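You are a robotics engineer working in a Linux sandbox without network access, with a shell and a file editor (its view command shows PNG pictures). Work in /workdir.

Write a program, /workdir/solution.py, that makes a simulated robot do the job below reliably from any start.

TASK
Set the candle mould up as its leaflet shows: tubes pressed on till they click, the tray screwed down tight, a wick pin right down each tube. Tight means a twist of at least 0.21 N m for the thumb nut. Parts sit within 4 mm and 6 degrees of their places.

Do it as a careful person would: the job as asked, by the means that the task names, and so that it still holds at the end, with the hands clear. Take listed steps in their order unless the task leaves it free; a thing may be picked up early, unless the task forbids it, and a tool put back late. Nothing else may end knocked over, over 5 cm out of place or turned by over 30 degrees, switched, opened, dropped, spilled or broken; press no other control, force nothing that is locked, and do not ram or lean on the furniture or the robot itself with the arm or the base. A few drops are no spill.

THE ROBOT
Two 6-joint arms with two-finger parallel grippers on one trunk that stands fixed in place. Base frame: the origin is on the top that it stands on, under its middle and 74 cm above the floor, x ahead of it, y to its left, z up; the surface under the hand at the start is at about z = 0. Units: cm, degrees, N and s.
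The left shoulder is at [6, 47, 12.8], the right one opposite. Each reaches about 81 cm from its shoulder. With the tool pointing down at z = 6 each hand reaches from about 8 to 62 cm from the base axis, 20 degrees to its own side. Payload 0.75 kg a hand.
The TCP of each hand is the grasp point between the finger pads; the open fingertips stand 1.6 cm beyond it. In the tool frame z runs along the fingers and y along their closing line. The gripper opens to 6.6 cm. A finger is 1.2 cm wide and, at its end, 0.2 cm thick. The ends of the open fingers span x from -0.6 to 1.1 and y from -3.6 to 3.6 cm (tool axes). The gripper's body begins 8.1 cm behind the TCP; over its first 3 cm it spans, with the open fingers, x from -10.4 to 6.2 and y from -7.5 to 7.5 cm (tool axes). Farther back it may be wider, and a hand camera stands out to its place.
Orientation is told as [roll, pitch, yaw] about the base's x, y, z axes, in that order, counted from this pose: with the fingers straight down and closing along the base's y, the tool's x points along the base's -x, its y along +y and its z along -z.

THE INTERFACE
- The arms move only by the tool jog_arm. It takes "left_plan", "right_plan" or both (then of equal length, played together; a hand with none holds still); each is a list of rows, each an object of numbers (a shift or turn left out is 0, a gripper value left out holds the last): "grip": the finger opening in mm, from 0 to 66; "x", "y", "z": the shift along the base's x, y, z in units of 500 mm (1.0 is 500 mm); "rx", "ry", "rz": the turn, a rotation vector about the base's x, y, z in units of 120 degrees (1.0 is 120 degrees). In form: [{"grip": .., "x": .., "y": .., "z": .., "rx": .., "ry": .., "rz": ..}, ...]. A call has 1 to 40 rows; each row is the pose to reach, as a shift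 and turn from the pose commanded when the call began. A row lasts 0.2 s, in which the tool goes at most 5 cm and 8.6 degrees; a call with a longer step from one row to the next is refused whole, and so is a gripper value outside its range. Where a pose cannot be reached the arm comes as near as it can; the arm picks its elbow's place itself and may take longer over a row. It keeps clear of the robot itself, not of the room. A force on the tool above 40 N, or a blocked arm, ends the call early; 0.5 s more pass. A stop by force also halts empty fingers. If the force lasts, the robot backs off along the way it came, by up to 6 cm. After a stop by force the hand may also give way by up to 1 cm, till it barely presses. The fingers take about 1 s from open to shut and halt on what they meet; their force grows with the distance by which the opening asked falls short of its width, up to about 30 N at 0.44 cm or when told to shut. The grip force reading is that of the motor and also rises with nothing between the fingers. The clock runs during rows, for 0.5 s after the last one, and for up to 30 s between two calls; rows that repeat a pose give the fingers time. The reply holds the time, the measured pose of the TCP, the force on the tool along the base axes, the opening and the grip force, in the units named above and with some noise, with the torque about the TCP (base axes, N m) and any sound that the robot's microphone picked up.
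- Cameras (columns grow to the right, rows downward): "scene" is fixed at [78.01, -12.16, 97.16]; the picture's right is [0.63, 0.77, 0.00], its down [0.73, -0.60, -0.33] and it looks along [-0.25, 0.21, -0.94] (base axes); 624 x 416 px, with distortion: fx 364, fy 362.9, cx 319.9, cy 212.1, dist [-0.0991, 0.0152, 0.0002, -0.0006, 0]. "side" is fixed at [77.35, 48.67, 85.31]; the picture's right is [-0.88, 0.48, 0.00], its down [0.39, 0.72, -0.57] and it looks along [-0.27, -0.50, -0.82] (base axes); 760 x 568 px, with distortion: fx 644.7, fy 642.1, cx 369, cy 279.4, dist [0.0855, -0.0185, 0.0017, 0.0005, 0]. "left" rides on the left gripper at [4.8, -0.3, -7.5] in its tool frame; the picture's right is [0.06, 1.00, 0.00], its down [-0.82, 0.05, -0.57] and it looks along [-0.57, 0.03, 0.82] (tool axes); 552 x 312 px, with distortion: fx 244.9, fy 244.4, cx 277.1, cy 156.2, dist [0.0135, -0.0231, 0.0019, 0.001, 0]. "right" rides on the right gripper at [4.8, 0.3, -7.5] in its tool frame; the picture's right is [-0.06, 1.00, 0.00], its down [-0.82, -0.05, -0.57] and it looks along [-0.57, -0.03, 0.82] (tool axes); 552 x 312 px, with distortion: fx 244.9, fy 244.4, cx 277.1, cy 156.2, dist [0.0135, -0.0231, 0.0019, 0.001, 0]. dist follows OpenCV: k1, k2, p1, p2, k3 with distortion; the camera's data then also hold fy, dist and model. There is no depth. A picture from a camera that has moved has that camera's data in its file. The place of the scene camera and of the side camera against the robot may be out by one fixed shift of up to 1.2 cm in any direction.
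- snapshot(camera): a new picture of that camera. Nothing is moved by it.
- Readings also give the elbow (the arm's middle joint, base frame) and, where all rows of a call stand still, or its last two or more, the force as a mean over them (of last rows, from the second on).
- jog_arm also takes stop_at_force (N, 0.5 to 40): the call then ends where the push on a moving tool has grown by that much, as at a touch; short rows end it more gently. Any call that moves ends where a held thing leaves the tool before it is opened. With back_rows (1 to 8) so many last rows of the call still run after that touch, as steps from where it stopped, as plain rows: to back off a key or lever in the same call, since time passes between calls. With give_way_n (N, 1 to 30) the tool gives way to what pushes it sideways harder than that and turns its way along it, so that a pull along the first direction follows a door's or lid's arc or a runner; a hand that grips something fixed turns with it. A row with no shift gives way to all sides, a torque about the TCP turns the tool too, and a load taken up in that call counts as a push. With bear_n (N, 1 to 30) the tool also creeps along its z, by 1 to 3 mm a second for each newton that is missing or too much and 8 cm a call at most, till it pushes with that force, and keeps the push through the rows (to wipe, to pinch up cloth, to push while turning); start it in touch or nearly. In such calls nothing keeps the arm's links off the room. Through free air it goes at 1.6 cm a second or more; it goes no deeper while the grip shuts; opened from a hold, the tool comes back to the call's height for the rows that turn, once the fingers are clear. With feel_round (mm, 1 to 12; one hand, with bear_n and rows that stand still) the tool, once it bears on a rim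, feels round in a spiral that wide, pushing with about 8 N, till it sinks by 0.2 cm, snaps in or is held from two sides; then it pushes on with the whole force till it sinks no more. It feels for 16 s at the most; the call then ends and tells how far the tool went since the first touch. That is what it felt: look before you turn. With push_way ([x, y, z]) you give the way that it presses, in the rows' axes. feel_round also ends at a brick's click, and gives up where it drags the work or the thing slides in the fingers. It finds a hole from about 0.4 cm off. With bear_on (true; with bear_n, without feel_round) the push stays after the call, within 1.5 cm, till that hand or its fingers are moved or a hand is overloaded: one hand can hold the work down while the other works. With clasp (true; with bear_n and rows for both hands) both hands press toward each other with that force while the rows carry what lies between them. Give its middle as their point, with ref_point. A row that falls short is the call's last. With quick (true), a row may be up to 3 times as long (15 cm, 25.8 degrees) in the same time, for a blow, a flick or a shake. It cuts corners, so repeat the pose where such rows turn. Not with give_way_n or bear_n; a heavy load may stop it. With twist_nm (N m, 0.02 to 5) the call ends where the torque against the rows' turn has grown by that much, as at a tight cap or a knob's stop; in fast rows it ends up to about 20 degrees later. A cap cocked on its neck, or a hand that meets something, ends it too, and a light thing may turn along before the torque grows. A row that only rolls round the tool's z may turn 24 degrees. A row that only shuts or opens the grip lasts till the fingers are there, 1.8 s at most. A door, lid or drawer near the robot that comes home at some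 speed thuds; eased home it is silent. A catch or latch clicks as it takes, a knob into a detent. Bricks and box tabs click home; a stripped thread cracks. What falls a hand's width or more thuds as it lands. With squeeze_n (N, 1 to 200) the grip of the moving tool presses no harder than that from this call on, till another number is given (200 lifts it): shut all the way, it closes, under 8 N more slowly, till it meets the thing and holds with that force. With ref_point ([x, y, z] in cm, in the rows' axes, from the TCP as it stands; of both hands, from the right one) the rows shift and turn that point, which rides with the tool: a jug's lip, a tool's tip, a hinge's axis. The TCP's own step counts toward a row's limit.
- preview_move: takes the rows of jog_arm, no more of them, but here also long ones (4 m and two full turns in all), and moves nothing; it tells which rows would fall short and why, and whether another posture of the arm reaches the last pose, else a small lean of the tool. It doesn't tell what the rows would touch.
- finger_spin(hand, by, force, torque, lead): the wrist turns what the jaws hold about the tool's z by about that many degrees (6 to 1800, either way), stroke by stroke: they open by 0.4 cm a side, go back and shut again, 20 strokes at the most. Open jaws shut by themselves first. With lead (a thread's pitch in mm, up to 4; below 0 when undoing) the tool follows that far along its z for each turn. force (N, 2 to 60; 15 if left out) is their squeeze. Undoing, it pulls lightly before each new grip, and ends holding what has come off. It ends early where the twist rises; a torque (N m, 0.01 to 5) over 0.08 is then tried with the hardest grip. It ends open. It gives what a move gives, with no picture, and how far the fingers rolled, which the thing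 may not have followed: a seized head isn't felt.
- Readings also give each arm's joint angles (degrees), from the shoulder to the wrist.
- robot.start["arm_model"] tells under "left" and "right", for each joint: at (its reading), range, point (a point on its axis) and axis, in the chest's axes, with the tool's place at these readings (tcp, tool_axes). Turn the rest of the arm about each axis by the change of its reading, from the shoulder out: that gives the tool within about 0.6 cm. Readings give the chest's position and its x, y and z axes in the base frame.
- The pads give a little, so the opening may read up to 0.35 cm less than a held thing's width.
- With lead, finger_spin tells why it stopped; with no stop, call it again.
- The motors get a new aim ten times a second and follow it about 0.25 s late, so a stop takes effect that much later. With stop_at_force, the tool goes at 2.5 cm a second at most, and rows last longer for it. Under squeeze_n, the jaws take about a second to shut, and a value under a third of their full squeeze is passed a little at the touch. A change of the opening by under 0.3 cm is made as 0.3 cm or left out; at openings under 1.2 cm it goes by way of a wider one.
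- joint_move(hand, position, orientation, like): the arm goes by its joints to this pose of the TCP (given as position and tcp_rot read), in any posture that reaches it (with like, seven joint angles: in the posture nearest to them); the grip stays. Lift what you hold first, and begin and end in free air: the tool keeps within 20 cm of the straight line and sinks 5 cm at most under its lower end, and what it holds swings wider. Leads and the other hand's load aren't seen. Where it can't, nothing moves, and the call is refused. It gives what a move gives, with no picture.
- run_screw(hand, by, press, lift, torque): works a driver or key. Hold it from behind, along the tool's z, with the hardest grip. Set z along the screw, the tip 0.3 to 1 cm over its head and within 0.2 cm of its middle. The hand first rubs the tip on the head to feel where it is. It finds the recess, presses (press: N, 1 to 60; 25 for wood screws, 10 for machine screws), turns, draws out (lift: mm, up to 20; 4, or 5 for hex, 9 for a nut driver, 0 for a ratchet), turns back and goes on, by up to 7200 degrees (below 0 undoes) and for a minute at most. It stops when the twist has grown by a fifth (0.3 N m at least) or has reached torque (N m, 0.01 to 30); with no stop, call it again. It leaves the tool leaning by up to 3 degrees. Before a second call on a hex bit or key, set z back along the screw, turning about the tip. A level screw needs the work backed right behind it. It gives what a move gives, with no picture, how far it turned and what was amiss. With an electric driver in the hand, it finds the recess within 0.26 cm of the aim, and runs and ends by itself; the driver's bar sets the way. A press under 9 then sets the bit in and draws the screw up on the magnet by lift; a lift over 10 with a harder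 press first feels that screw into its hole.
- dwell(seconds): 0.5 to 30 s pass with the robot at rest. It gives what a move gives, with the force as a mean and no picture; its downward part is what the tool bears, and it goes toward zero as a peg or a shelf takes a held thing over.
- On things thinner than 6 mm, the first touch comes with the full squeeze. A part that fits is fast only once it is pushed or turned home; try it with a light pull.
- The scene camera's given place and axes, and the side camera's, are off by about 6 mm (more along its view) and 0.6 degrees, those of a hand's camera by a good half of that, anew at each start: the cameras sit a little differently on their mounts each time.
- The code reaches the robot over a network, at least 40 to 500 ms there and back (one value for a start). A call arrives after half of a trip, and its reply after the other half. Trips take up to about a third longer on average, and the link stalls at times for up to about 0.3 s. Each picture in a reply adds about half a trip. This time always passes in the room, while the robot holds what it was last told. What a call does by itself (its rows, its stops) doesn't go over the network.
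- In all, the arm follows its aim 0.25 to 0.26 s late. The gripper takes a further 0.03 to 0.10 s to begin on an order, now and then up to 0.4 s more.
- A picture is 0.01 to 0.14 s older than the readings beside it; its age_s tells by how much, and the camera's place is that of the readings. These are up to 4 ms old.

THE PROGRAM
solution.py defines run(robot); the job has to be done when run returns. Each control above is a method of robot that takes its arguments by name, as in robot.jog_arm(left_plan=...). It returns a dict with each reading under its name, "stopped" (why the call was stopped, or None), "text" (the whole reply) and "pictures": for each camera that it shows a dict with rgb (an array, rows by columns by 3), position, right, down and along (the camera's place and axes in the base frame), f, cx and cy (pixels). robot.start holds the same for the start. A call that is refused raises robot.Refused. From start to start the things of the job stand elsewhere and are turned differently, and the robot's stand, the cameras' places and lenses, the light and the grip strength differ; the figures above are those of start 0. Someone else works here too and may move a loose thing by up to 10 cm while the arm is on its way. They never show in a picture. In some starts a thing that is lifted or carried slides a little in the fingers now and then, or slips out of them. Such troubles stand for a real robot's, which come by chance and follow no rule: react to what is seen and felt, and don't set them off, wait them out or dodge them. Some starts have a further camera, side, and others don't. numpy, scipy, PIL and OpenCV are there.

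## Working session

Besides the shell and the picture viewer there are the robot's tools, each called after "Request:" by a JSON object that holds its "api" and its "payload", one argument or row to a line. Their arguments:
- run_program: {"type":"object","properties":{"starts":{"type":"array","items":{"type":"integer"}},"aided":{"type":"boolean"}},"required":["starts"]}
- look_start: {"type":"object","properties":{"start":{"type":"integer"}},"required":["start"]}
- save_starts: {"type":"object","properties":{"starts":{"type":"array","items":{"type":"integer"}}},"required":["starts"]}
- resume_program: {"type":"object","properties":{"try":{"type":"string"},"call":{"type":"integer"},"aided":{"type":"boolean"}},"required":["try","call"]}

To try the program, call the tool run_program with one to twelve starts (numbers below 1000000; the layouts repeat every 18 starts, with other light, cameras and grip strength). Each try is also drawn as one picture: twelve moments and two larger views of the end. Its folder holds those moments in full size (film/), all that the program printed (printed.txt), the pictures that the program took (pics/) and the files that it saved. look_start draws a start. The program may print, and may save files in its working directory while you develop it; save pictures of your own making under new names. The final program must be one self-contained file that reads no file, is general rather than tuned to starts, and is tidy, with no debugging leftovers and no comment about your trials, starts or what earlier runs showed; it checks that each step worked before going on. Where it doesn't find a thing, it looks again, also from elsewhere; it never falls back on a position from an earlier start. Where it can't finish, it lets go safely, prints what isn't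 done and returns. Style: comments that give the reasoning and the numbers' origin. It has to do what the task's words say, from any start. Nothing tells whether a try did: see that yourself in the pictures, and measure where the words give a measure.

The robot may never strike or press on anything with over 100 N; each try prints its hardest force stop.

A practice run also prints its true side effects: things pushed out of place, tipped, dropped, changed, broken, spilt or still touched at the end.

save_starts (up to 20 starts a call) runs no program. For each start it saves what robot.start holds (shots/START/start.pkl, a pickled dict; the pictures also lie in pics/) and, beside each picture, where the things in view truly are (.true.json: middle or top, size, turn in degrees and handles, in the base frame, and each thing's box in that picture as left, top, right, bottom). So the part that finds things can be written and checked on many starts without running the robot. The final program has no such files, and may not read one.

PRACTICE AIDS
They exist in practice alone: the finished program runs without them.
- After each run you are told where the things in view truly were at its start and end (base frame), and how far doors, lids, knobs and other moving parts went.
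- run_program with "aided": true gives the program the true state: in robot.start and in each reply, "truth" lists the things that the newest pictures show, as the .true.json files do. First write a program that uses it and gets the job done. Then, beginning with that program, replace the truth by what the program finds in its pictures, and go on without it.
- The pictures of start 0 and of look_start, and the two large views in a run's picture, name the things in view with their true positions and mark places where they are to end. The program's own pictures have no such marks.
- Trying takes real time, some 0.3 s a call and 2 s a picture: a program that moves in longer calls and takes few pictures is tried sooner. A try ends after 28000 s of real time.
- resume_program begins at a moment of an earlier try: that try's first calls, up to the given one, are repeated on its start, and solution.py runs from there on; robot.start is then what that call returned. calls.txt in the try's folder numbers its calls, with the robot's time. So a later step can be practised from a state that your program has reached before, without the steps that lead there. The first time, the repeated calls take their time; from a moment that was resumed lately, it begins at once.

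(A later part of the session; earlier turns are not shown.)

```bash
cd /workdir && cat src/c_vision.py
```

```text
# ---------------------------------------------------------------------------------------------
# What is known, and how well. The arms, the cameras and the things form a tree of frames, and
# one Kalman filter holds the doubt about all of them. So a picture of a known thing corrects
# the arm that took it, and the place of a held part against its seat is known far better than
# either of them is in the base frame.
# ---------------------------------------------------------------------------------------------
def doubt(shift, angle):
    """Six standard deviations from cm and degrees, each one number or three."""
    return np.r_[np.broadcast_to(shift, 3), np.broadcast_to(angle, 3) * DEG]


class Belief:
    def __init__(self):
        self.cov, self.members = np.zeros((0, 0)), []

    def enrol(self, member, doubts):
        self.members.append(member)
        self.cov = block_diag(self.cov, np.diag(np.square(doubts)))
        return slice(len(self.cov) - len(doubts), len(self.cov))

    def correct(self, delta):
        for member in self.members:
            member.correct(delta[member.span])

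    def learn(self, rows, miss, doubts):
        """Take in a measurement: these rows times the unknowns should change by `miss`."""
        reach = self.cov @ rows.T
        gain = reach @ np.linalg.inv(rows @ reach + np.diag(np.square(doubts)))
        self.correct(gain @ miss)
        self.cov = self.cov - gain @ reach.T

    def save(self):
        return self.cov.copy(), [member.state for member in self.members]

    def restore(self, saved):
        self.cov = saved[0].copy()
        for member, state in zip(self.members, saved[1]):
            member.state = state


class Frame:
    """A pose that rides with its parent; `state` is the pose in the parent's frame."""

    def __init__(self, belief, state, doubts, parent=None):
        self.belief, self.state, self.parent = belief, state, parent
        self.span = belief.enrol(self, doubts)

    @property
    def pose(self):
        return self.parent.pose @ self.state if self.parent else self.state

    @property
    def place(self):
        return self.pose[:3, 3]

    def correct(self, delta):
        self.state = self.state @ nudge(delta)

    def since(self, state):
        """The correction that leads from an earlier state to the present one."""
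        by = inverse(state) @ self.state
        return np.r_[by[:3, 3], turn_vector(by[:3, :3])]

    def jacobian(self):
        """The shift and turn about the origin for a unit of each of the filter's unknowns."""
        j = self.parent.jacobian() if self.parent else np.zeros((6, len(self.belief.cov)))
        j[:, self.span] += twists(self.pose)
        return j

    def shifts(self, at, against=None):
        """The same for a point that rides with this frame, as seen from another frame."""
        return twists(pose(place=-at))[:3] @ (self.jacobian() - (against.jacobian() if against else 0))

    def loosen(self, doubts, axes=np.eye(3), pivot=None):
        """Add doubt, given along these axes and about this point, since the frame may have moved."""
        spread = twists(inverse(self.pose) @ pose(axes, self.place if pivot is None else pivot)) * doubts
        self.belief.cov[self.span, self.span] += spread @ spread.T

    def relabel(self, by):
        """Swap its axes for others, in which it looks the same."""
        cov, change = self.belief.cov, twists(inverse(by))
        cov[self.span] = change @ cov[self.span]
        cov[:, self.span] = cov[:, self.span] @ change.T
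        self.state = self.state @ by

    def put(self, m, doubts, parent=None, axes=np.eye(3)):
        """Start afresh from this pose in the base frame."""
        self.parent, self.state = parent, inverse(parent.pose) @ m if parent else m
        self.belief.cov[self.span, :] = self.belief.cov[:, self.span] = 0
        self.loosen(doubts, axes)


class Thing(Frame):
    def __init__(self, belief, name, shape, kind=None):
        super().__init__(belief, np.eye(4), np.zeros(6))
        self.name, self.shape, self.kind, self.found = name, shape, kind, False
        self.middle, self.radius = shape.bounds()

    def put(self, m, doubts, parent=None, axes=np.eye(3)):
        super().put(m, doubts, parent, axes)
        self.found = True

    def loosen(self, doubts, axes=np.eye(3), pivot=None):
        super().loosen(doubts, axes, pivot)
        if self.name in ("tube", "nut", "pin"):  # no picture tells a round thing's spin, so it is left alone
            self.belief.cov[self.span.stop - 1, :] = self.belief.cov[:, self.span.stop - 1] = 0

    def lose(self):
        """It keeps its last place, as a hint where to look."""
        self.put(self.pose, np.zeros(6))
        self.found = False


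# ---------------------------------------------------------------------------------------------
# Pictures, and the fitting of shapes' edges to them.
# ---------------------------------------------------------------------------------------------
def given_pose(picture):
    """A camera's pose as its picture tells it: x is the picture's right, y its down."""
    axes = np.transpose([picture["right"], picture["down"], picture["along"]])
    return pose(Rotation.from_matrix(axes).as_matrix(), picture["position"])


# Colours as log(red/green), log(blue/green) and log(green), each less that of the table's wood in
# the same picture, which takes out the light and the cast. They run from shade to glare.
PAINTS = {
    "wood": [(0.0, 0.0, -0.4), (0.0, 0.01, 0.1)],
    "slate": [(-0.3, 0.39, -0.8), (-0.3, 0.42, -0.3)],
    "green": [(-0.35, 0.2, -0.85), (-0.37, 0.25, -0.4)],
    "paper": [(-0.16, 0.28, -0.3), (-0.17, 0.32, 0.25)],
    "steel": [(-0.06, 0.12, -0.7), (-0.13, 0.23, -0.3), (-0.19, 0.33, 0.15), (-0.25, 0.42, 0.5)],
    "copper": [(0.36, -0.22, -0.9), (0.29, -0.14, -0.3), (0.22, -0.12, 0.05), (0.06, 0.0, 0.25)],
    "brass": [(0.13, -0.48, -0.9), (0.06, -0.32, -0.2), (-0.04, -0.24, 0.2), (-0.2, -0.05, 0.42)],
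    "black": [(-0.16, 0.3, -1.9), (-0.16, 0.3, -0.85)]}


class View:
    WAYS = 8  # edge directions that are told apart

    def __init__(self, picture, camera):
        self.camera, self.pose, self.rgb = camera, camera.pose, np.asarray(picture["rgb"])
        self.smooth = cv2.GaussianBlur(self.rgb.astype(np.float32), (0, 0), 0.7)
        self.size = np.array(self.rgb.shape[1::-1])
        self.focal = np.array([picture["f"], picture.get("fy", picture["f"])], float)
        self.centre = np.array([picture["cx"], picture["cy"]], float)
        self.lens = np.array(picture.get("dist", np.zeros(5)), float)
        self.covered = np.zeros(self.rgb.shape[:2], np.uint8)  # by the camera's own fingers
        self.blind, self.explained = self.covered.copy(), self.covered.copy()
        self.hiders, self.balls = [], np.zeros((0, 4))  # things as they stood; the arms
        self._gaps, self._nearness, self._paints = {}, {}, {}

    @property
    def eye(self):
        return self.pose[:3, 3]

    def project(self, points):
        """Pixels of points in the base frame; far outside the picture, the lens model is cut off."""
        c = (np.asarray(points, float) - self.eye) @ self.pose[:3, :3]
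        x, y = np.moveaxis((c[..., :2] / c[..., 2:].clip(0.01)).clip(-1.5, 1.5), -1, 0)
        k1, k2, p1, p2, k3 = self.lens
        r = x * x + y * y
        bend = 1 + r.clip(0, 2) * (k1 + r.clip(0, 2) * (k2 + r.clip(0, 2) * k3))
        return self.centre + self.focal * np.stack(
            [x * bend + 2 * p1 * x * y + p2 * (r + 2 * x * x),
             y * bend + 2 * p2 * x * y + p1 * (r + 2 * y * y)], -1)

    def shows(self, points, but=None, hiders=True):
        """Which points are in the picture and not behind a finger, an arm or a thing."""
        uv = self.project(points)
        ok = ((uv > 4) & (uv < self.size - 5)).all(1) & ((points - self.eye) @ self.pose[:3, 2] > 2)
        ok[ok] = self.covered[uv[ok, 1].astype(int), uv[ok, 0].astype(int)] == 0
        if len(self.balls) and ok.any():
            rays, out = points[ok] - self.eye, self.balls[:, :3] - self.eye
            far = np.linalg.norm(rays, axis=1, keepdims=True)
            along = rays / far @ out.T
            inside = self.balls[:, 3] ** 2 - (out * out).sum(1) + along ** 2
            ok[ok] = ~((inside > 0) & (along > 0) & (along - np.sqrt(inside.clip(0)) < far)).any(1)
        for thing, back in self.hiders if hiders else ():
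            if thing is not but and ok.any():
                ok[ok] = ~thing.shape.hides(apply(back, points[ok]), apply(back, self.eye), 0.03)
        return ok

    def way(self, normals):
        angle = np.arctan2(normals[..., 1], normals[..., 0])
        return np.round(angle * self.WAYS / math.pi).astype(int) % self.WAYS

    def likeness(self, paint):
        """For each pixel, how like that paint it is: 1 on its line of colours."""
        if None not in self._paints:
            log = np.log(self.smooth + 8)
            colours = np.dstack([log[..., 0] - log[..., 1], log[..., 2] - log[..., 1], log[..., 1]])
            some = colours[::4, ::4].reshape(-1, 3)
            usual = (0.27, -0.5, 5.1)  # bare wood under middling light
            wood = some[(np.abs(some - usual) < (0.16, 0.17, 0.5)).all(1)]
            self._paints[None] = (colours - np.float32(np.median(wood, 0) if len(wood) > 200 else usual))
        if paint not in self._paints:
            scale, best = np.float32((0.06, 0.07, 0.18)), np.inf
            line = np.float32(PAINTS[paint]) / scale
            for a, b in zip(line, line[1:]):
                off = self._paints[None] / scale - a
                off -= (off @ (b - a) / ((b - a) @ (b - a))).clip(0, 1)[..., None] * (b - a)
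                best = np.minimum(best, np.einsum("ijk,ijk->ij", off, off))
            self._paints[paint] = np.exp(-best / 2)
        return self._paints[paint]

    def painted(self, paint, uv):
        """The odds, 0 to 1, that these pixels have that paint and not that of what lies under."""
        if (paint,) not in self._paints:
            odds = self.likeness(paint) / (0.03 + sum(map(self.likeness, {paint, "wood", "slate"})))
            odds[[0, -1]] = odds[:, [0, -1]] = 0
            self._paints[paint,] = odds
        u, v = np.moveaxis((uv + 0.5).astype(np.int32).clip(0, self.size - 1), -1, 0)
        return self._paints[paint,][v, u] * (self.blind[v, u] == 0)

    def relief(self, paint):
        """The picture in which edges are sought, as logarithms, so that shade doesn't weaken
        them. Steel has bright streaks that mimic an outline, so there hue counts far more."""
        shiny = paint == "steel"
        if shiny not in self._paints:
            log = np.log(self.smooth + 25)
            grey = log.mean(2, keepdims=True)
            self._paints[shiny] = 0.25 * grey + 2.5 * (log - grey) if shiny else log
        return self._paints[shiny]

    def gaps(self, paint):
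        """For each edge direction, the distance from each pixel to an edge that runs so."""
        shiny = paint == "steel"
        if shiny not in self._gaps:
            dx, dy = (cv2.Sobel(self.relief(paint), cv2.CV_32F, *d, scale=1 / 8) for d in ((1, 0), (0, 1)))
            xx, yy, xy = (dx * dx).sum(2), (dy * dy).sum(2), (dx * dy).sum(2)
            angle = np.arctan2(2 * xy, xx - yy) / 2
            strength = 1000 * np.sqrt(np.hypot(xx - yy, 2 * xy))  # per mille a pixel
            grain = float(np.clip(2.2 * np.median(strength), 20, 40))
            strength *= 1 - 0.7 * cv2.erode((2 * self.likeness("wood")).clip(0, 1), np.ones((5, 5)))
            edges = cv2.Canny((strength * np.cos(angle)).astype(np.int16),
                              (strength * np.sin(angle)).astype(np.int16),
                              grain, 2 * grain, L2gradient=True) > 0
            edges &= self.explained == 0
            gaps, half = [], self.WAYS / 2
            for k in range(self.WAYS):
                off = np.abs((angle * self.WAYS / math.pi - k + half) % self.WAYS - half)
                gaps.append(cv2.distanceTransform((~(edges & (off < 0.9))).astype(np.uint8), cv2.DIST_L2, 3))
            self._gaps[shiny] = np.minimum(gaps, 50)
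        return self._gaps[shiny]

    def leftovers(self):
        """This view without the arms, and without the edges of things that are already found."""
        rest = copy.copy(self)
        rest.blind, rest.explained, rest._gaps, rest._nearness = self.covered.copy(), 0 * self.covered, {}, {}
        depths = (self.balls[:, :3] - self.eye) @ self.pose[:3, 2]
        for uv, ball, depth in zip(self.project(self.balls[:, :3]), self.balls, depths):
            if depth > 5:
                cv2.circle(rest.blind, uv.astype(int).tolist(), int(self.focal[0] * ball[3] / depth), 1, -1)
        for thing, _ in self.hiders:
            trace = Trace(self, thing)
            half = trace.normals[:, ::-1] * (1, -1) * trace.lengths[:, None] / 2
            strokes = np.round(np.stack([trace.uv - half, trace.uv + half], 1)).astype(np.int32)
            cv2.polylines(rest.explained, list(strokes), False, 1, 2)
            if thing.name == "leaflet":  # it shows pictures of the very parts
                sheet = apply(thing.pose, grid(*np.linspace(*thing.shape.boxes[0], 16).T))
                sheet = sheet[(sheet - self.eye) @ self.pose[:3, 2] > 1]
                if len(sheet):
                    cv2.fillPoly(rest.blind, [cv2.convexHull(self.project(sheet).astype(np.int32))], 1)
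        rest.explained |= rest.blind
        return rest

    def nearness(self, paint, blur, ways, uv):
        """About 1 on an edge of that direction and 0 on average, so clutter doesn't attract."""
        key = paint == "steel", blur
        if key not in self._nearness:
            near = np.exp(-0.5 * (self.gaps(paint) / blur) ** 2)
            wide = (int(6 * blur) + 9,) * 2
            near = np.array([n - 0.7 * cv2.blur(n, wide) for n in near])
            near[:, [0, -1]] = near[:, :, [0, -1]] = 0  # for what lies outside the picture
            self._nearness[key] = near.ravel()
        u = (uv[..., 0] + 0.5).astype(np.int32).clip(0, self.size[0] - 1)
        v = (uv[..., 1] + 0.5).astype(np.int32).clip(0, self.size[1] - 1)
        return self._nearness[key][(ways * self.size[1] + v) * self.size[0] + u]

    def crossings(self, paint, uv, normals):
        """Offsets and contrasts of the four clearest edges within 5 pixels along each normal.
        These are taken from the plain picture, as logarithms would draw them to the dark side."""
        steps = np.arange(-6, 6.1, 0.5)
        profile = 0
        for aside in (-1, 0, 1):
            at = (uv + aside * normals[:, ::-1] * (1, -1))[:, None] + steps[:, None] * normals[:, None]
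            profile = profile + cv2.remap(self.smooth, at.astype(np.float32), None, cv2.INTER_CUBIC,
                                          borderMode=cv2.BORDER_REPLICATE) / 3
        light = cv2.blur(profile, (9, 1))[:, 1:-1].clip(0) + 25
        change = profile[:, 2:] - profile[:, :-2]
        if paint == "steel":
            change = 2 * change - 1.4 * light * (change / light).mean(2, keepdims=True)
        slope, light = np.linalg.norm(change, axis=2), light.mean(2)[:, 1:-1]
        a, b, c = slope[:, :-2], slope[:, 1:-1], slope[:, 2:]
        peak = (b > a) & (b >= c)
        offsets = steps[2:-2] + peak * 0.25 * (a - c) / (a - 2 * b + c).clip(None, -1e-6)
        contrast = peak * b / light
        best = np.argsort(-contrast, 1)[:, :4]
        return np.take_along_axis(offsets, best, 1), np.take_along_axis(contrast, best, 1)


class Trace:
    """The edges of a thing that a view should show, and how they move with the thing."""

    def __init__(self, view, thing, anywhere=None):
        m = thing.pose if anywhere is None else anywhere
        eye = apply(inverse(m), view.eye)
        points, steps = thing.shape.edges(eye)
        ok = ~thing.shape.hides(points, eye, -0.02)
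        if anywhere is None:
            ok[ok] = view.shows(apply(m, points[ok]), but=thing)
        self.points = apply(m, points[ok])
        self.uv = view.project(self.points)
        along = 20 * (view.project(apply(m, points[ok] + steps[ok] / 20)) - self.uv)
        self.lengths = np.linalg.norm(along, axis=1).clip(1e-6)
        self.normals = along[:, ::-1] * (1, -1) / self.lengths[:, None]
        self.weights = np.minimum(self.lengths / 3, 1)  # points under 3 pixels apart tell the same
        self.thing, self.view, self.weight, self.pose = thing, view, self.weights.sum(), m

    def spots(self):
        """Points on the thing that should have its colour, and points round it that shouldn't."""
        shape, back = self.thing.shape, inverse(self.pose)
        eye = apply(back, self.view.eye)
        points, steps = (p[::len(self.points) // 40 + 1] for p in shape.edges(eye))
        aside = np.cross(steps, points - eye)
        off = 0.2 + 1.5 * norm(eye) / self.view.focal[0]  # beyond the blur of the outline
        aside *= off / np.linalg.norm(aside, axis=1, keepdims=True).clip(1e-9)
        halo = np.vstack([points + aside, points - aside])
        halo = halo[~shape.hides(2 * halo - eye, eye, off / 2)]
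        return apply(self.pose, shape.spots[~shape.hides(shape.spots, eye, -0.05)]), apply(self.pose, halo)

    def colour(self):
        """How well the thing's colour fills its outline and ends there, 0 to 1."""
        inside, outside = (self.view.painted(self.thing.shape.paint, self.view.project(
            spots[self.view.shows(spots, but=self.thing)])) for spots in self.spots())
        return max(0.0, (inside.sum() + 0.3) / (len(inside) + 1) - outside.sum() / (len(outside) + 1))

    def motion(self):
        """N x 2 x 6: pixels for a shift and turn about the origin."""
        by_shift = np.stack([(self.view.project(self.points + e) - self.uv) * 100
                             for e in np.eye(3) / 100], -1)
        return np.concatenate([by_shift, np.cross(self.points[:, None], by_shift)], -1)

    def support(self):
        """The share of the edges that the picture has within a pixel; chance gives about 0.15."""
        if self.weight < 3:
            return 0.0
        at = self.view.way(self.normals), *np.round(self.uv.T[::-1]).astype(int)
        there = self.view.gaps(self.thing.shape.paint)[at]
        return float(self.weights @ (there < 1.2) / self.weight)


def gather(view, things):
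    view.pose = view.camera.pose
    view.hiders = [(thing, inverse(thing.pose)) for thing, _ in view.hiders]
    traces = [t for t in (Trace(view, thing) for thing in things) if t.weight >= 6]
    camera = view.camera.jacobian()
    return traces, np.vstack([t.thing.jacobian() - camera for t in traces] or [camera[:0]])


def search(belief, view, things, within):
    """Draw guesses from the doubt and anneal them onto the edges, so that the fit that follows
    starts within a pixel or two. Tells by how many pixels the edges were moved."""
    traces, jacobian = gather(view, things)
    if not traces:
        return 0.0
    values, vectors = np.linalg.eigh(jacobian @ belief.cov @ jacobian.T)
    values = values.clip(1e-12)
    root = vectors * np.sqrt(values)
    moves = np.concatenate([t.motion() @ root[6 * k:6 * k + 6] for k, t in enumerate(traces)])
    uv, normals, weights = (np.concatenate([getattr(t, name) for t in traces])
                            for name in ("uv", "normals", "weights"))
    total, thin = weights.sum(), slice(None, None, len(uv) // 300 + 1)
    moves, uv, normals, weights = moves[thin], uv[thin], normals[thin], weights[thin] / weights[thin].sum()
    across = np.einsum("ni,nik->nk", normals * np.sqrt(weights)[:, None], moves)
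    _, pixels, modes = np.linalg.svd(across, full_matrices=False)
    pixels, modes = pixels[pixels > 0.3][:8], modes[pixels > 0.3][:8]
    if not len(pixels) or pixels[0] < 0.8:
        return 0.0
    most = within * view.focal[0] / norm(traces[0].points.mean(0) - view.eye)
    pixels, modes = np.minimum(pixels, most), modes * np.minimum(1, most / pixels)[:, None]
    moves = (moves @ modes.T).reshape(-1, len(modes)).T.astype(np.float32)
    ways, gain = view.way(normals), min(60.0, 0.7 * total)
    random = np.random.default_rng(len(uv))
    guesses = random.standard_normal((1600 if pixels[0] > 3 else 400, len(modes))) * 1.3
    guesses[0] = 0
    for blur in [b for b in (5, 2.5, 2.5) if b < pixels[0]] + [1.2, 1.2]:
        at = uv.astype(np.float32) + (guesses.astype(np.float32) @ moves).reshape(len(guesses), -1, 2)
        score = gain * view.nearness(traces[0].thing.shape.paint, blur, ways, at) @ weights - (guesses ** 2).sum(1) / 2
        best = guesses[np.argsort(-score)[:25]]
        scatter = random.standard_normal((500, len(modes))) * np.minimum(0.5, 0.5 * blur / pixels)
        guesses = np.vstack([best, np.tile(best, (20, 1)) + scatter])
    belief.correct(belief.cov @ jacobian.T @ (vectors / np.sqrt(values)) @ modes.T @ best[0])
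    return norm(best[0] * pixels)


def refine(belief, view, things, before):
    """One step of the iterated filter from `before`, the state that the doubt is about. Each
    edge point picks among the picture's edges by contrast and nearness, ever more strictly."""
    traces, jacobian = gather(view, things)
    if not traces:
        return belief.cov
    so_far = np.zeros(len(belief.cov))
    for member, state in zip(belief.members, before):
        so_far[member.span] = member.since(state)
    rows = [np.einsum("ni,nik->nk", t.normals, t.motion()) for t in traces]
    found = [view.crossings(t.thing.shape.paint, t.uv, t.normals) for t in traces]
    reach = belief.cov @ jacobian.T
    spread, now = jacobian @ reach, jacobian @ so_far
    # A shape's sizes and the edges' own bias make all points of a thing err together.
    common = block_diag(*[(lambda s: s @ s.T)(twists(pose(place=t.points.mean(0))) * doubt(
        0.008 + 0.0005 * norm(t.points.mean(0) - view.eye), 0.06)) for t in traces])
    step = np.zeros(len(jacobian))
    for strict in (2.0, 1.5, 1.2, 1.0, 0.8, 0.8):
        blocks, pulls = [], []
        for k, (trace, row, (offsets, contrast)) in enumerate(zip(traces, rows, found)):
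            miss = offsets - (row @ step[6 * k:6 * k + 6])[:, None]
            liking = contrast.clip(0, 0.2) * np.exp(-0.5 * (miss / strict) ** 2)
            pick = np.arange(len(miss)), liking.argmax(1)
            weight = (trace.weights * liking[pick] ** 2 / (liking[pick] + 0.04) / (liking.sum(1) + 1e-9)
                      / (1 + (miss[pick] / strict) ** 2) / 0.6 ** 2)
            blocks.append(row.T @ (row * weight[:, None]))
            pulls.append(row.T @ (weight * offsets[pick]))
        information = block_diag(*blocks)
        damping = np.linalg.inv(np.eye(len(step)) + information @ (spread + common))
        pull = damping @ (np.concatenate(pulls) + information @ now)
        step = (spread + common) @ pull - now
    belief.correct(reach @ pull - so_far)
    cov = belief.cov - reach @ damping @ information @ reach.T
    return (cov + cov.T) / 2


def fit(belief, view, things, least=0.3, within=4.0):
    """Correct the belief by these things' edges. Tells each thing's support, None for one that
    is out of sight. A thing with less than `least` isn't where it was thought to be, and
    is left out. It is looked for about `within` cm at most."""
    before, verdict = belief.save(), dict.fromkeys(things)
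    while things:
        if search(belief, view, things, within) > 12:  # so far, the edges' motion isn't linear
            search(belief, view, things, within)
        refine(belief, view, things, before[1])
        cov = refine(belief, view, things, before[1])
        seen = {t.thing: t.support() for t in gather(view, things)[0]}
        verdict.update(seen)
        if seen and min(seen.values()) >= least:
            belief.cov = cov
            break
        belief.restore(before)
        things = [thing for thing in seen if thing is not min(seen, key=seen.get)]
    gather(view, [])
    return verdict
```

```bash
cd /workdir && cat src/d_arm.py
```

```text
# ---------------------------------------------------------------------------------------------
# An arm has three sets of joint angles: where it is told to go (aim), what it reads (q), and
# where it truly is. Friction and sag part the first two, the filter's unknowns the last two.
# ---------------------------------------------------------------------------------------------
STICTION = np.array([0.13, 0.5, 0.42, 0.2, 0.25, 0.25])  # degrees that a joint stops short
BINDING = np.array([0.0, 0.07, 0.0, 0.0, 0.0, 0.0])  # and so much more for each N m of load
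DROOP = np.array([0.0, 0.25, -0.08, 0.0, 0.0, 0.0])  # degrees that it sags in any posture
SOFTNESS = np.array([0.0, 0.135, 0.115, 0.5, 0.3, 0.0])  # and so much more for each N m
GIVE = np.array([0.6, 0.17, 0.14, 1.6, 0.75, 1.6])  # degrees that it yields to a N m of pressing
SCATTER = np.array([0.04, 0.2, 0.1, 0.09, 0.09, 0.09])  # degrees by which a short move errs
SLACK = np.array([0.1, 0.12, 0.15, 0.2, 0.22, 0.2])  # degrees of error that vary with posture
PARKED = np.array([-10.0, -25, 90, 0, 80, 0])  # folded back, out of all cameras' way
STRETCHED = 58  # with the elbow under this, friction shows as up to 40 N along the arm


def read_pose(reply, side):
    roll, pitch, yaw = reply[side + "_tcp_rot"]
    return pose(rot_z(yaw) @ rot_y(pitch) @ rot_x(roll) @ DOWN, reply[side + "_position"])


class Arm:
    def __init__(self, belief, side, start):
        self.belief, self.side = belief, side
        self.load, self.width = None, 0.0  # what it holds, and how wide that is between the pads
        self.origin = None  # where it took that from
        self.exit = None  # while it is among things, the way by which it can leave
        self.tried = []  # tool poses that it has been after since a step last worked
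        self.told, self._kin = (Kinematics(start["arm_model"][side], start["chest position"]) for _ in "ab")
        # The unknowns: where the shoulder is (cm), each joint's zero, and its slack (degrees).
        self.state = np.zeros(15)
        self.span = belief.enrol(self, np.r_[0.7, 0.7, 0.3, 0.6, 0.6, 0.6, 2, 2.2, 2.2, SLACK])
        self.q = self.told.joints(read_pose(start, side))
        self.aim = self.q.copy()
        self.short = np.zeros((2, 6))  # how much more lead each joint has needed lately, either way
        self._pose, self.sighted = None, False
        self.fingers = Thing(belief, "fingers", fingers_shape())
        self.fingers.put(self.pose, doubt(0.02, 0.1), self)
        self.read(start)

    def read(self, reply):
        """Take a new reading. Joints and pose are both rounded, to 0.1 degrees and 0.1 mm;
        together they tell more. The farther the joints went, the more of their slack is new."""
        self.opening, self.squeeze = reply[self.side + "_opening"], reply[self.side + "_gripper_force"]
        self.force = np.array(reply[self.side + "_contact_force"])
        self.torque = np.array(reply[self.side + "_ft_torque"])
        q, m = np.array(reply[self.side + "_joint angles"])[REAL_JOINTS], read_pose(reply, self.side)
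        rough, trust = self.told.forward(q), np.repeat((7, 1 / DEG), 3)
        rows = trust[:, None] * twists(pose(place=-m[:3, 3])) @ self.told.joint_twists(q) * DEG
        off = trust * np.r_[m[:3, 3] - rough[:3, 3], turn_vector(m[:3, :3] @ rough[:3, :3].T)]
        q = q + np.linalg.solve(rows.T @ rows + np.eye(6), rows.T @ off)
        keep = np.exp(-np.abs(q - self.q) / 25 - np.abs(q - self.q).max() / 100)
        slack, cov = slice(self.span.stop - 6, self.span.stop), self.belief.cov
        cov[slack] *= keep[:, None]
        cov[:, slack] *= keep
        cov[slack, slack] += np.diag((1 - keep ** 2) * SLACK ** 2)
        self.q, self.state = q, np.r_[self.state[:9], self.state[9:] * keep]

    @property
    def kin(self):
        self._kin.shoulder = self.told.shoulder + self.state[:3]
        return self._kin

    @property
    def error(self):
        return self.state[3:9] + self.state[9:]

    @property
    def true(self):
        return self.q + self.error

    @property
    def pose(self):
        if self._pose is None or self._pose[0] is not self.q or self._pose[1] is not self.state:
            self._pose = self.q, self.state, self.kin.forward(self.true)
        return self._pose[2]

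    def correct(self, delta):
        self.state = self.state + delta

    def since(self, state):
        return self.state - state

    def jacobian(self):
        j, joints = np.zeros((6, len(self.belief.cov))), self.kin.joint_twists(self.true) * DEG
        j[:, self.span] = np.hstack([np.eye(6, 3), joints, joints])
        return j

    def weight(self, q):
        """Gravity's torque on each joint in N m, with the links as three point masses (kg)."""
        tool, elbow, wrist, _ = self.told.links(q)
        masses = ((0.9, (self.told.shoulder + 2 * elbow) / 3, 2), (0.8, (elbow + 2 * wrist) / 3, 3),
                  (0.9, apply(tool, (0, 0, -12)), 6))
        columns, total = self.told.joint_twists(q), np.zeros(6)
        for mass, at, n in masses:
            total[:n] -= 0.098 * mass * (columns[2] + np.cross(columns[3:].T, at)[:, 2])[:n]
        return total

    def stiction(self, q):
        return STICTION + BINDING * np.abs(self.weight(q))

    def lead(self, q, way):
        """The aim that brings the joints to rest at q when they come that way."""
        return q + way * self.stiction(q) - DROOP - SOFTNESS * self.weight(q)

    def leeway(self, true):
        return self.told.leeway(true - self.error)

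    def reach(self, m, leeway=3):
        """The true joints for a pose of the tool, or None if it is out of reach."""
        q = self.kin.joints(m)
        return q if q is not None and self.leeway(q) >= leeway else None

    def strain(self, q):
        """What a posture costs. With the elbow nearly straight, the robot reads forces that
        aren't there and stops."""
        return max(0, (55 - q[2]) / 12) ** 2 + max(0, (20 - self.leeway(q)) / 8) ** 2

    def parts(self, opening=None, load=True):
        """The hand and what it holds, as balls in the tool's frame."""
        balls = hand_balls(self.opening if opening is None else opening)
        return np.vstack([balls, carried(self.load, self.load.state)]) if load and self.load else balls

    def balls(self, true, parts):
        tool, elbow, wrist, _ = self.kin.links(true)
        t = np.linspace(0, 1, 7)[:-1, None]
        links = np.vstack([self.kin.shoulder + t[2:] * (elbow - self.kin.shoulder), elbow + t * (wrist - elbow)])
        return np.c_[np.vstack([links, apply(tool, parts[:, :3])]), np.r_[np.full(LINKS, 4.2), parts[:, 3]]]


LINKS = 10  # balls along the upper arm and forearm
TRUNK = 12.0  # the robot keeps its arms so far from its own axis


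def carried(thing, grip):
    balls = thing.shape.balls()
    return np.c_[apply(grip, balls[:, :3]), balls[:, 3]]


def between(balls, others):
    return (cdist(balls[:, :3], others[:, :3]) - others[:, 3]).min(1) - balls[:, 3]


class Trouble(Exception):
    """A step didn't work as planned; the caller looks again and tries anew."""


class Rig:
    """The robot with its cameras, and the things on the table."""

    def __init__(self, robot):
        start = robot.start
        self.robot, self.belief, self.things = robot, Belief(), []
        self.random, self.clicks = np.random.default_rng(0), 0
        self.arms = {side: Arm(self.belief, side, start) for side in ("left", "right")}
        self.cameras, self.samples = {}, {}
        for name, picture in start["pictures"].items():  # the doubts are those that are told
            if name in self.arms:
                mount = inverse(read_pose(start, name)) @ given_pose(picture)
                self.cameras[name] = Frame(self.belief, mount, doubt((0.25, 0.25, 0.4), 0.4), self.arms[name])
            else:
                self.cameras[name] = Frame(self.belief, given_pose(picture), doubt((0.8, 0.8, 1.2), 0.6))

    def add(self, name, shape, kind=None):
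        self.things.append(Thing(self.belief, name, shape, kind))
        return self.things[-1]

    def other(self, arm):
        return self.arms["left" if arm.side == "right" else "right"]

    def call(self, name, **arguments):
        try:
            reply = getattr(self.robot, name)(**arguments)
        except self.robot.Refused as refusal:
            raise Trouble("the robot refused a move: %s" % refusal) from refusal
        for arm in self.arms.values():
            arm.read(reply)
        self.clicks += any(sound in str(reply.get("heard")) for sound in ("snap", "click"))
        return reply

    # -- looking --------------------------------------------------------------------------------

    def hiders(self):
        return [(thing, inverse(thing.pose)) for thing in self.things if thing.found]

    def view(self, name, picture=None):
        picture = picture or self.robot.snapshot(camera=name)["pictures"][name]
        own, view = self.arms.get(name), View(picture, self.cameras[name])
        if own and not own.sighted and own.opening > OPEN - 0.05:
            # The open fingers show how the camera sits on its hand, to 0.3 mm.
            own.sighted = (fit(self.belief, view, [own.fingers], least=0.7)[own.fingers] or 0) >= 0.7
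        self.samples[name] = view if not own or own.opening > OPEN - 0.05 else self.samples[name]
        view.hiders = self.hiders()
        for arm in self.arms.values():
            if arm is own:
                for corners in finger_outlines(arm.opening):
                    hull = cv2.convexHull(view.project(apply(arm.pose, corners)).astype(np.int32))
                    cv2.fillPoly(view.covered, [hull], 1)
                view.covered = cv2.dilate(view.covered, np.ones((9, 9), np.uint8))
            else:
                balls = arm.balls(arm.true, arm.parts(load=False))
                view.balls = np.vstack([view.balls, balls * (1, 1, 1, 1.3)])
        return view

    def vantages(self, arm, points, distances, slopes, avoid=None, dislike=lambda sight: 0):
        """Postures from which the arm's camera sees these points, the best one first. `avoid`
        holds balls where the other arm is yet to go, `dislike` prices a line of sight."""
        mount, other, target = self.cameras[arm.side].state, self.other(arm), points.mean(0)
        options = []  # the picture is free between the fingers and, 17 degrees up, beyond their tips
        for far, slope, azimuth, roll, up in itertools.product(
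                distances, slopes, range(0, 360, 20), range(0, 360, 45), (0, 17)):
            axes = leaning(azimuth, 90 - slope, roll)
            q = arm.reach(pose(axes @ rot_x(-up), target - far * axes[:, 2]) @ inverse(mount), 8)
            if q is not None:
                options.append((arm.strain(q) + far / 8 + dislike(axes[:, 2]) + norm(q - arm.true) / 300, q))
        probe, rated = copy.copy(self.samples[arm.side]), []
        probe.hiders = self.hiders()
        probe.balls = other.balls(other.true, other.parts(load=False)) * (1, 1, 1, 1.3)
        for cost, q in sorted(options, key=lambda option: option[0]):
            if len(rated) >= 4 and cost > rated[3][0]:
                break
            balls = arm.balls(q, arm.parts(OPEN))
            if self.gaps(arm, balls).min() > 3 and (avoid is None or between(balls, avoid).min() > 4.5):
                probe.pose = arm.kin.forward(q) @ mount
                rated.append((cost + 10 * (1 - probe.shows(points).mean()), q))
                rated.sort(key=lambda option: option[0])
        return [q for _, q in rated[:4]]

    # -- keeping clear --------------------------------------------------------------------------

    def gaps(self, arm, balls, but=(), alone=False, soft=()):
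        """From each ball to the table, the trunk, the things and, unless `alone`, the other arm. The
        `soft` things roll or slide aside, and may be nudged by 0.7 cm."""
        flat = balls.reshape(-1, 4)
        gap = np.minimum(flat[:, 2], np.hypot(flat[:, 0], flat[:, 1]) - TRUNK) - flat[:, 3]
        for thing in self.things:
            if thing.found and thing not in but and thing is not arm.load:
                m = thing.pose
                near = np.linalg.norm(flat[:, :3] - apply(m, thing.middle), axis=1) - flat[:, 3] < thing.radius + 4
                if near.any():
                    off = thing.shape.distance(apply(inverse(m), flat[near, :3])) - flat[near, 3]
                    gap[near] = np.minimum(gap[near], np.maximum(off, 0.07 + off / 10) if thing in soft else off)
        if not alone:
            other = self.other(arm)
            gap = np.minimum(gap, between(flat, other.balls(other.true, other.parts(load=False))) - 1.5)
        return gap.reshape(balls.shape[:-1])

    def route(self, arm, start, goal):
        """Corners of a clear path in joint space, or None. It keeps 3 cm off everything, which covers
        the joints' lag, except near its ends; it tries the direct way, then higher ones."""
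        parts = arm.parts()
        ends = np.array([arm.balls(q, parts) for q in (start, goal)])
        room = self.gaps(arm, ends).min(1)

        def clear(a, b):
            path = np.linspace(a, b, int(np.abs((b - a) * (1, 1, 0.8, 0.4, 0.4, 0.3)).max() / 1.5) + 2)
            balls = np.array([arm.balls(q, parts) for q in path])
            off = np.linalg.norm(balls[:, None] - ends, axis=3).max(2)
            return (self.gaps(arm, balls).min(1) >= np.minimum(3, (room + off / 6).min(1) - 0.6)).all()

        def raised(q, by, wild):
            m = arm.kin.forward(q)
            back = unit((arm.kin.shoulder - m[:3, 3]) * (1, 1, 0))
            for pull in (0, 0.4, 0.8):
                above = arm.reach(shifted(m, by * (UP + pull * back)), 0)
                if above is not None:
                    break
            else:
                above = q - (0, by, 0, 0, 0, 0)
            above = above + wild * self.random.standard_normal(6) * (1, 1, 1, 2, 2, 2)
            return above if arm.leeway(above) >= 0 else q

        options = [(a, b, 0) for a in (0, 5, 12, 22) for b in (0, 5, 12, 22)]
        options.sort(key=sum)
        options += [(*self.random.uniform(3, 35, 2), wild) for wild in np.linspace(2, 25, 80)]
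        for up, down, wild in options:
            corners = [start, raised(start, up, wild), raised(goal, down, wild), goal]
            if all(clear(corners[k], corners[k + 1]) for k in (1, 0, 2)):
                return corners
        return None

    # -- moving ---------------------------------------------------------------------------------

    def play(self, arm, aims, grip=None, **options):
        """Send aims as rows, cut finely enough for the limits on a row and on a call."""
        rows, last = [], arm.aim
        for aim in aims:
            pace = 7 if min(aim[2], last[2]) > STRETCHED else 2.5  # degrees a row
            for n in itertools.count(int(np.abs(aim - last).max() / pace) + 1):
                steps = np.linspace(last, aim, n + 1)
                poses = [arm.told.forward(q) for q in steps]
                if (np.max([apart(a, b) for a, b in zip(poses, poses[1:])], 0) < (4, 8)).all():
                    break
            rows, last = rows + list(steps[1:]), aim
        while True:
            base, plan = arm.told.forward(arm.aim), []
            for aim in rows[:40]:
                m = arm.told.forward(aim)
                row = np.r_[(m[:3, 3] - base[:3, 3]) / 50, turn_vector(m[:3, :3] @ base[:3, :3].T) / DEG / 120]
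                if plan and max(norm(row[:3]), norm(row[3:])) > 1:
                    break
                plan.append(dict(zip(("x", "y", "z", "rx", "ry", "rz"), row.tolist())))
                if grip is not None:
                    plan[-1]["grip"] = float(np.clip(10 * grip, 0, 66))
            reply = self.call("jog_arm", **{arm.side + "_plan": plan}, **options)
            arm.aim, rows = rows[len(plan) - 1], rows[len(plan):]
            if reply["stopped"] or "bear_n" in options:
                arm.aim = arm.q.copy()
            for holder in self.arms.values():
                if holder.load and (holder.opening < holder.width - min(0.5, holder.width / 2)
                                    or holder is arm and "left the tool" in str(reply["stopped"])):
                    thing, holder.load = holder.load, None
                    thing.lose()
                    raise Trouble("the %s slipped out of the fingers" % thing.name)
            if reply["stopped"] or not rows:
                return reply

    def regain(self, arm):
        """Rows count from the robot's own aim, which is unknown after a stop and drifts by
        millimetres over many calls. A joint_move to where the arm is names it outright."""
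        aim = arm.lead(arm.q, 0)
        m = arm.told.forward(aim)
        with contextlib.suppress(Trouble):
            self.call("joint_move", hand=arm.side, position=m[:3, 3].tolist(),
                      orientation=Rotation.from_matrix(m[:3, :3] @ DOWN).as_euler("xyz", True).tolist(),
                      like=np.insert(aim, 2, 0).tolist())
            arm.aim = aim

    def follow(self, arm, path, relax=True, **options):
        """Go along true joint angles, with the aim leading each joint by its friction. At the
        end the lead is taken back, or the joints would creep on by a millimetre a second."""
        aims, last, way = [], arm.q, np.zeros(6)
        for true in path:
            q = true - arm.error
            way = np.where(np.abs(q - last) > 0.02, np.sign(q - last), way)
            if np.abs(q - last).max() > 8:
                aims.append(arm.lead(last + (q - last) / 50, way))
            aims.append(arm.lead(q, way))
            last = q
        return self.play(arm, aims + [aims[-1]] * 2 + [arm.lead(last, 0)] * relax, **options)

    def travel(self, arm, goal, grip=None):
        """Go to true joint angles through free air, if need be by way of the parked posture. Friction
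        alone can stop a call, so stops end it only if they come again at the same place."""
        stops = []
        while True:
            corners = self.route(arm, arm.true, goal)
            if not corners:
                out = self.route(arm, arm.true, PARKED)
                onward = out and self.route(arm, PARKED, goal)
                if not onward:
                    raise Trouble("no clear way for the %s arm" % arm.side)
                corners = out + onward
            if self.gaps(arm, arm.balls(arm.true, arm.parts())).min() > 1:
                self.regain(arm)
            path = [b for a, b in zip(corners, corners[1:]) if np.abs(b - a).max() > 0.01]
            if not path or not self.follow(arm, path, grip=grip)["stopped"]:
                return
            stops.append(arm.pose)
            near, earlier = (3, stops[:-1]) if arm.q[2] > STRETCHED else (0.7, stops[:-2])
            if len(stops) > 10 or any(apart(m, arm.pose)[0] < near for m in earlier):
                raise Trouble("the %s arm was stopped on its way" % arm.side)

    def glide(self, arm, goal, step=1.5, **options):
        """Go straight to a true pose, by `step` cm a row. With the elbow nearly straight,
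        friction alone can stop it; then it tries again."""
        for _ in range(3):
            far, angle = apart(arm.pose, goal)
            n = int(max(far, angle / 4) / step) + 1
            path = [arm.reach(blend(arm.pose, goal, (k + 1) / n), -2) for k in range(n)]
            if any(q is None for q in path):
                raise Trouble("out of the %s arm's reach" % arm.side)
            if not self.follow(arm, path, **options)["stopped"]:
                return
            if arm.q[2] > 48:
                break
        raise Trouble("the %s hand met something" % arm.side)

    def settle(self, arm, goal, within, at=None, weights=(1, 1, 1, 3, 3, 3), tries=5):
        """Close in on a true pose by the readings. The miss is taken at the point `at`, with
        weights on its shifts and turns (cm a radian). Every joint that moves adds its own
        scatter, so only those are moved that gain more than that. Tells the miss that is left."""
        weigh = np.diag(weights) @ twists(pose(place=-(goal[:3, 3] if at is None else at)))
        for left in range(tries, -1, -1):
            target = arm.reach(goal, -2)
            if target is None:
                raise Trouble("out of the %s arm's reach" % arm.side)
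            columns = weigh @ arm.kin.joint_twists(arm.true) * DEG
            miss = columns @ (target - arm.true)
            if norm(miss) < within or not left:
                return norm(miss)
            best, noise = (norm(miss) ** 2, []), np.linalg.norm(columns, axis=0) * SCATTER
            for chosen in list(itertools.product((0, 1), repeat=6))[1:]:
                some = columns * chosen
                step = np.linalg.solve(some.T @ some + np.eye(6) * 0.02 ** 2, some.T @ miss)
                best = min(best, (norm(some @ step - miss) ** 2 + norm(noise * chosen) ** 2, list(step)))
            if not best[1]:
                return norm(miss)
            way, q = np.sign(best[1]), arm.q + best[1]
            aim = arm.lead(q, way) + way * arm.short[(way > 0) * 1, range(6)]
            if self.play(arm, [aim] * 3 + [arm.lead(q, 0)])["stopped"]:
                raise Trouble("the %s hand met something" % arm.side)
            arm.short[(way > 0) * 1, range(6)] += 0.4 * (way * (q - arm.q)).clip(-0.4, 0.4)
            arm.short = arm.short.clip(-0.7 * STICTION, 0.7)

    def sink(self, arm, point, depth):
        """Lower a point by a short way, as straight as can be. Near the shoulder's own height, that
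        joint does it alone, while friction holds the others exactly where they are."""
        way = (twists(pose(place=-point)) @ arm.kin.joint_twists(arm.true))[:3, 1] * DEG
        if norm(way[:2]) > 0.06 * abs(way[2]):
            return self.glide(arm, shifted(arm.pose, -depth * UP), step=0.4)
        steps = np.linspace(0, depth, int(abs(depth) / 0.3) + 2)[1:]
        if self.follow(arm, [arm.true - np.eye(6)[1] * d / way[2] for d in steps])["stopped"]:
            raise Trouble("the %s hand met something" % arm.side)

    def stir(self, arm, point):
        """Lead a point that rests on a rim round a widening spiral, by the waist and the wrist, till
        it drops. The shoulder aims 5 mm too low, which presses with only about 3 N: with the 8 N
        of feel_round, the load would slide in the fingers."""
        moves = (twists(pose(place=-point)) @ arm.kin.joint_twists(arm.true))[:3] * DEG
        aside = np.linalg.pinv(moves[:2] * (1, 0, 0, 1, 1, 0))
        deep, shoulder = arm.true - np.eye(6)[1] * 0.5 / moves[2, 1], arm.q[1]
        for half in np.arange(80).reshape(8, 10):
            path = [deep + aside @ rot_z(18 * k)[:2, 0] * (0.08 + 0.003 * k) for k in half]
            if self.follow(arm, path, relax=False)["stopped"] or (shoulder - arm.q[1]) * moves[2, 1] > 0.3:
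                break
        self.play(arm, [arm.lead(arm.q, 0)])

    def press(self, arm, point, pushes, travel):
        """Push straight down at a point of the tool with these forces in turn, till there is a
        click or it has sunk by `travel`. Left to itself, the soft wrist would give way sideways
        and tip the work over; so each joint is told its share, and what still strays is led back."""
        goal, clicks, extra, stopped = arm.pose, self.clicks, np.zeros(6), False
        for push in [*pushes, 0]:
            sunk = apply(goal, point)[2] - apply(arm.pose, point)[2]
            push *= self.clicks == clicks and sunk < travel and not stopped
            q = arm.kin.joints(shifted(goal, -sunk * UP)) - arm.error
            share = -push / 100 * (twists(pose(place=-apply(arm.pose, point))) @ arm.kin.joint_twists(arm.true))[2]
            extra = (extra + 0.6 * (q - arm.q)) * (push > 0)
            stopped = self.play(arm, [arm.lead(q, (share / 2).clip(-1, 1)) + GIVE * share + extra] * 4)["stopped"]
            if not push:
                return

    def grip(self, arm, opening):
        return self.play(arm, [arm.aim], grip=opening)
```

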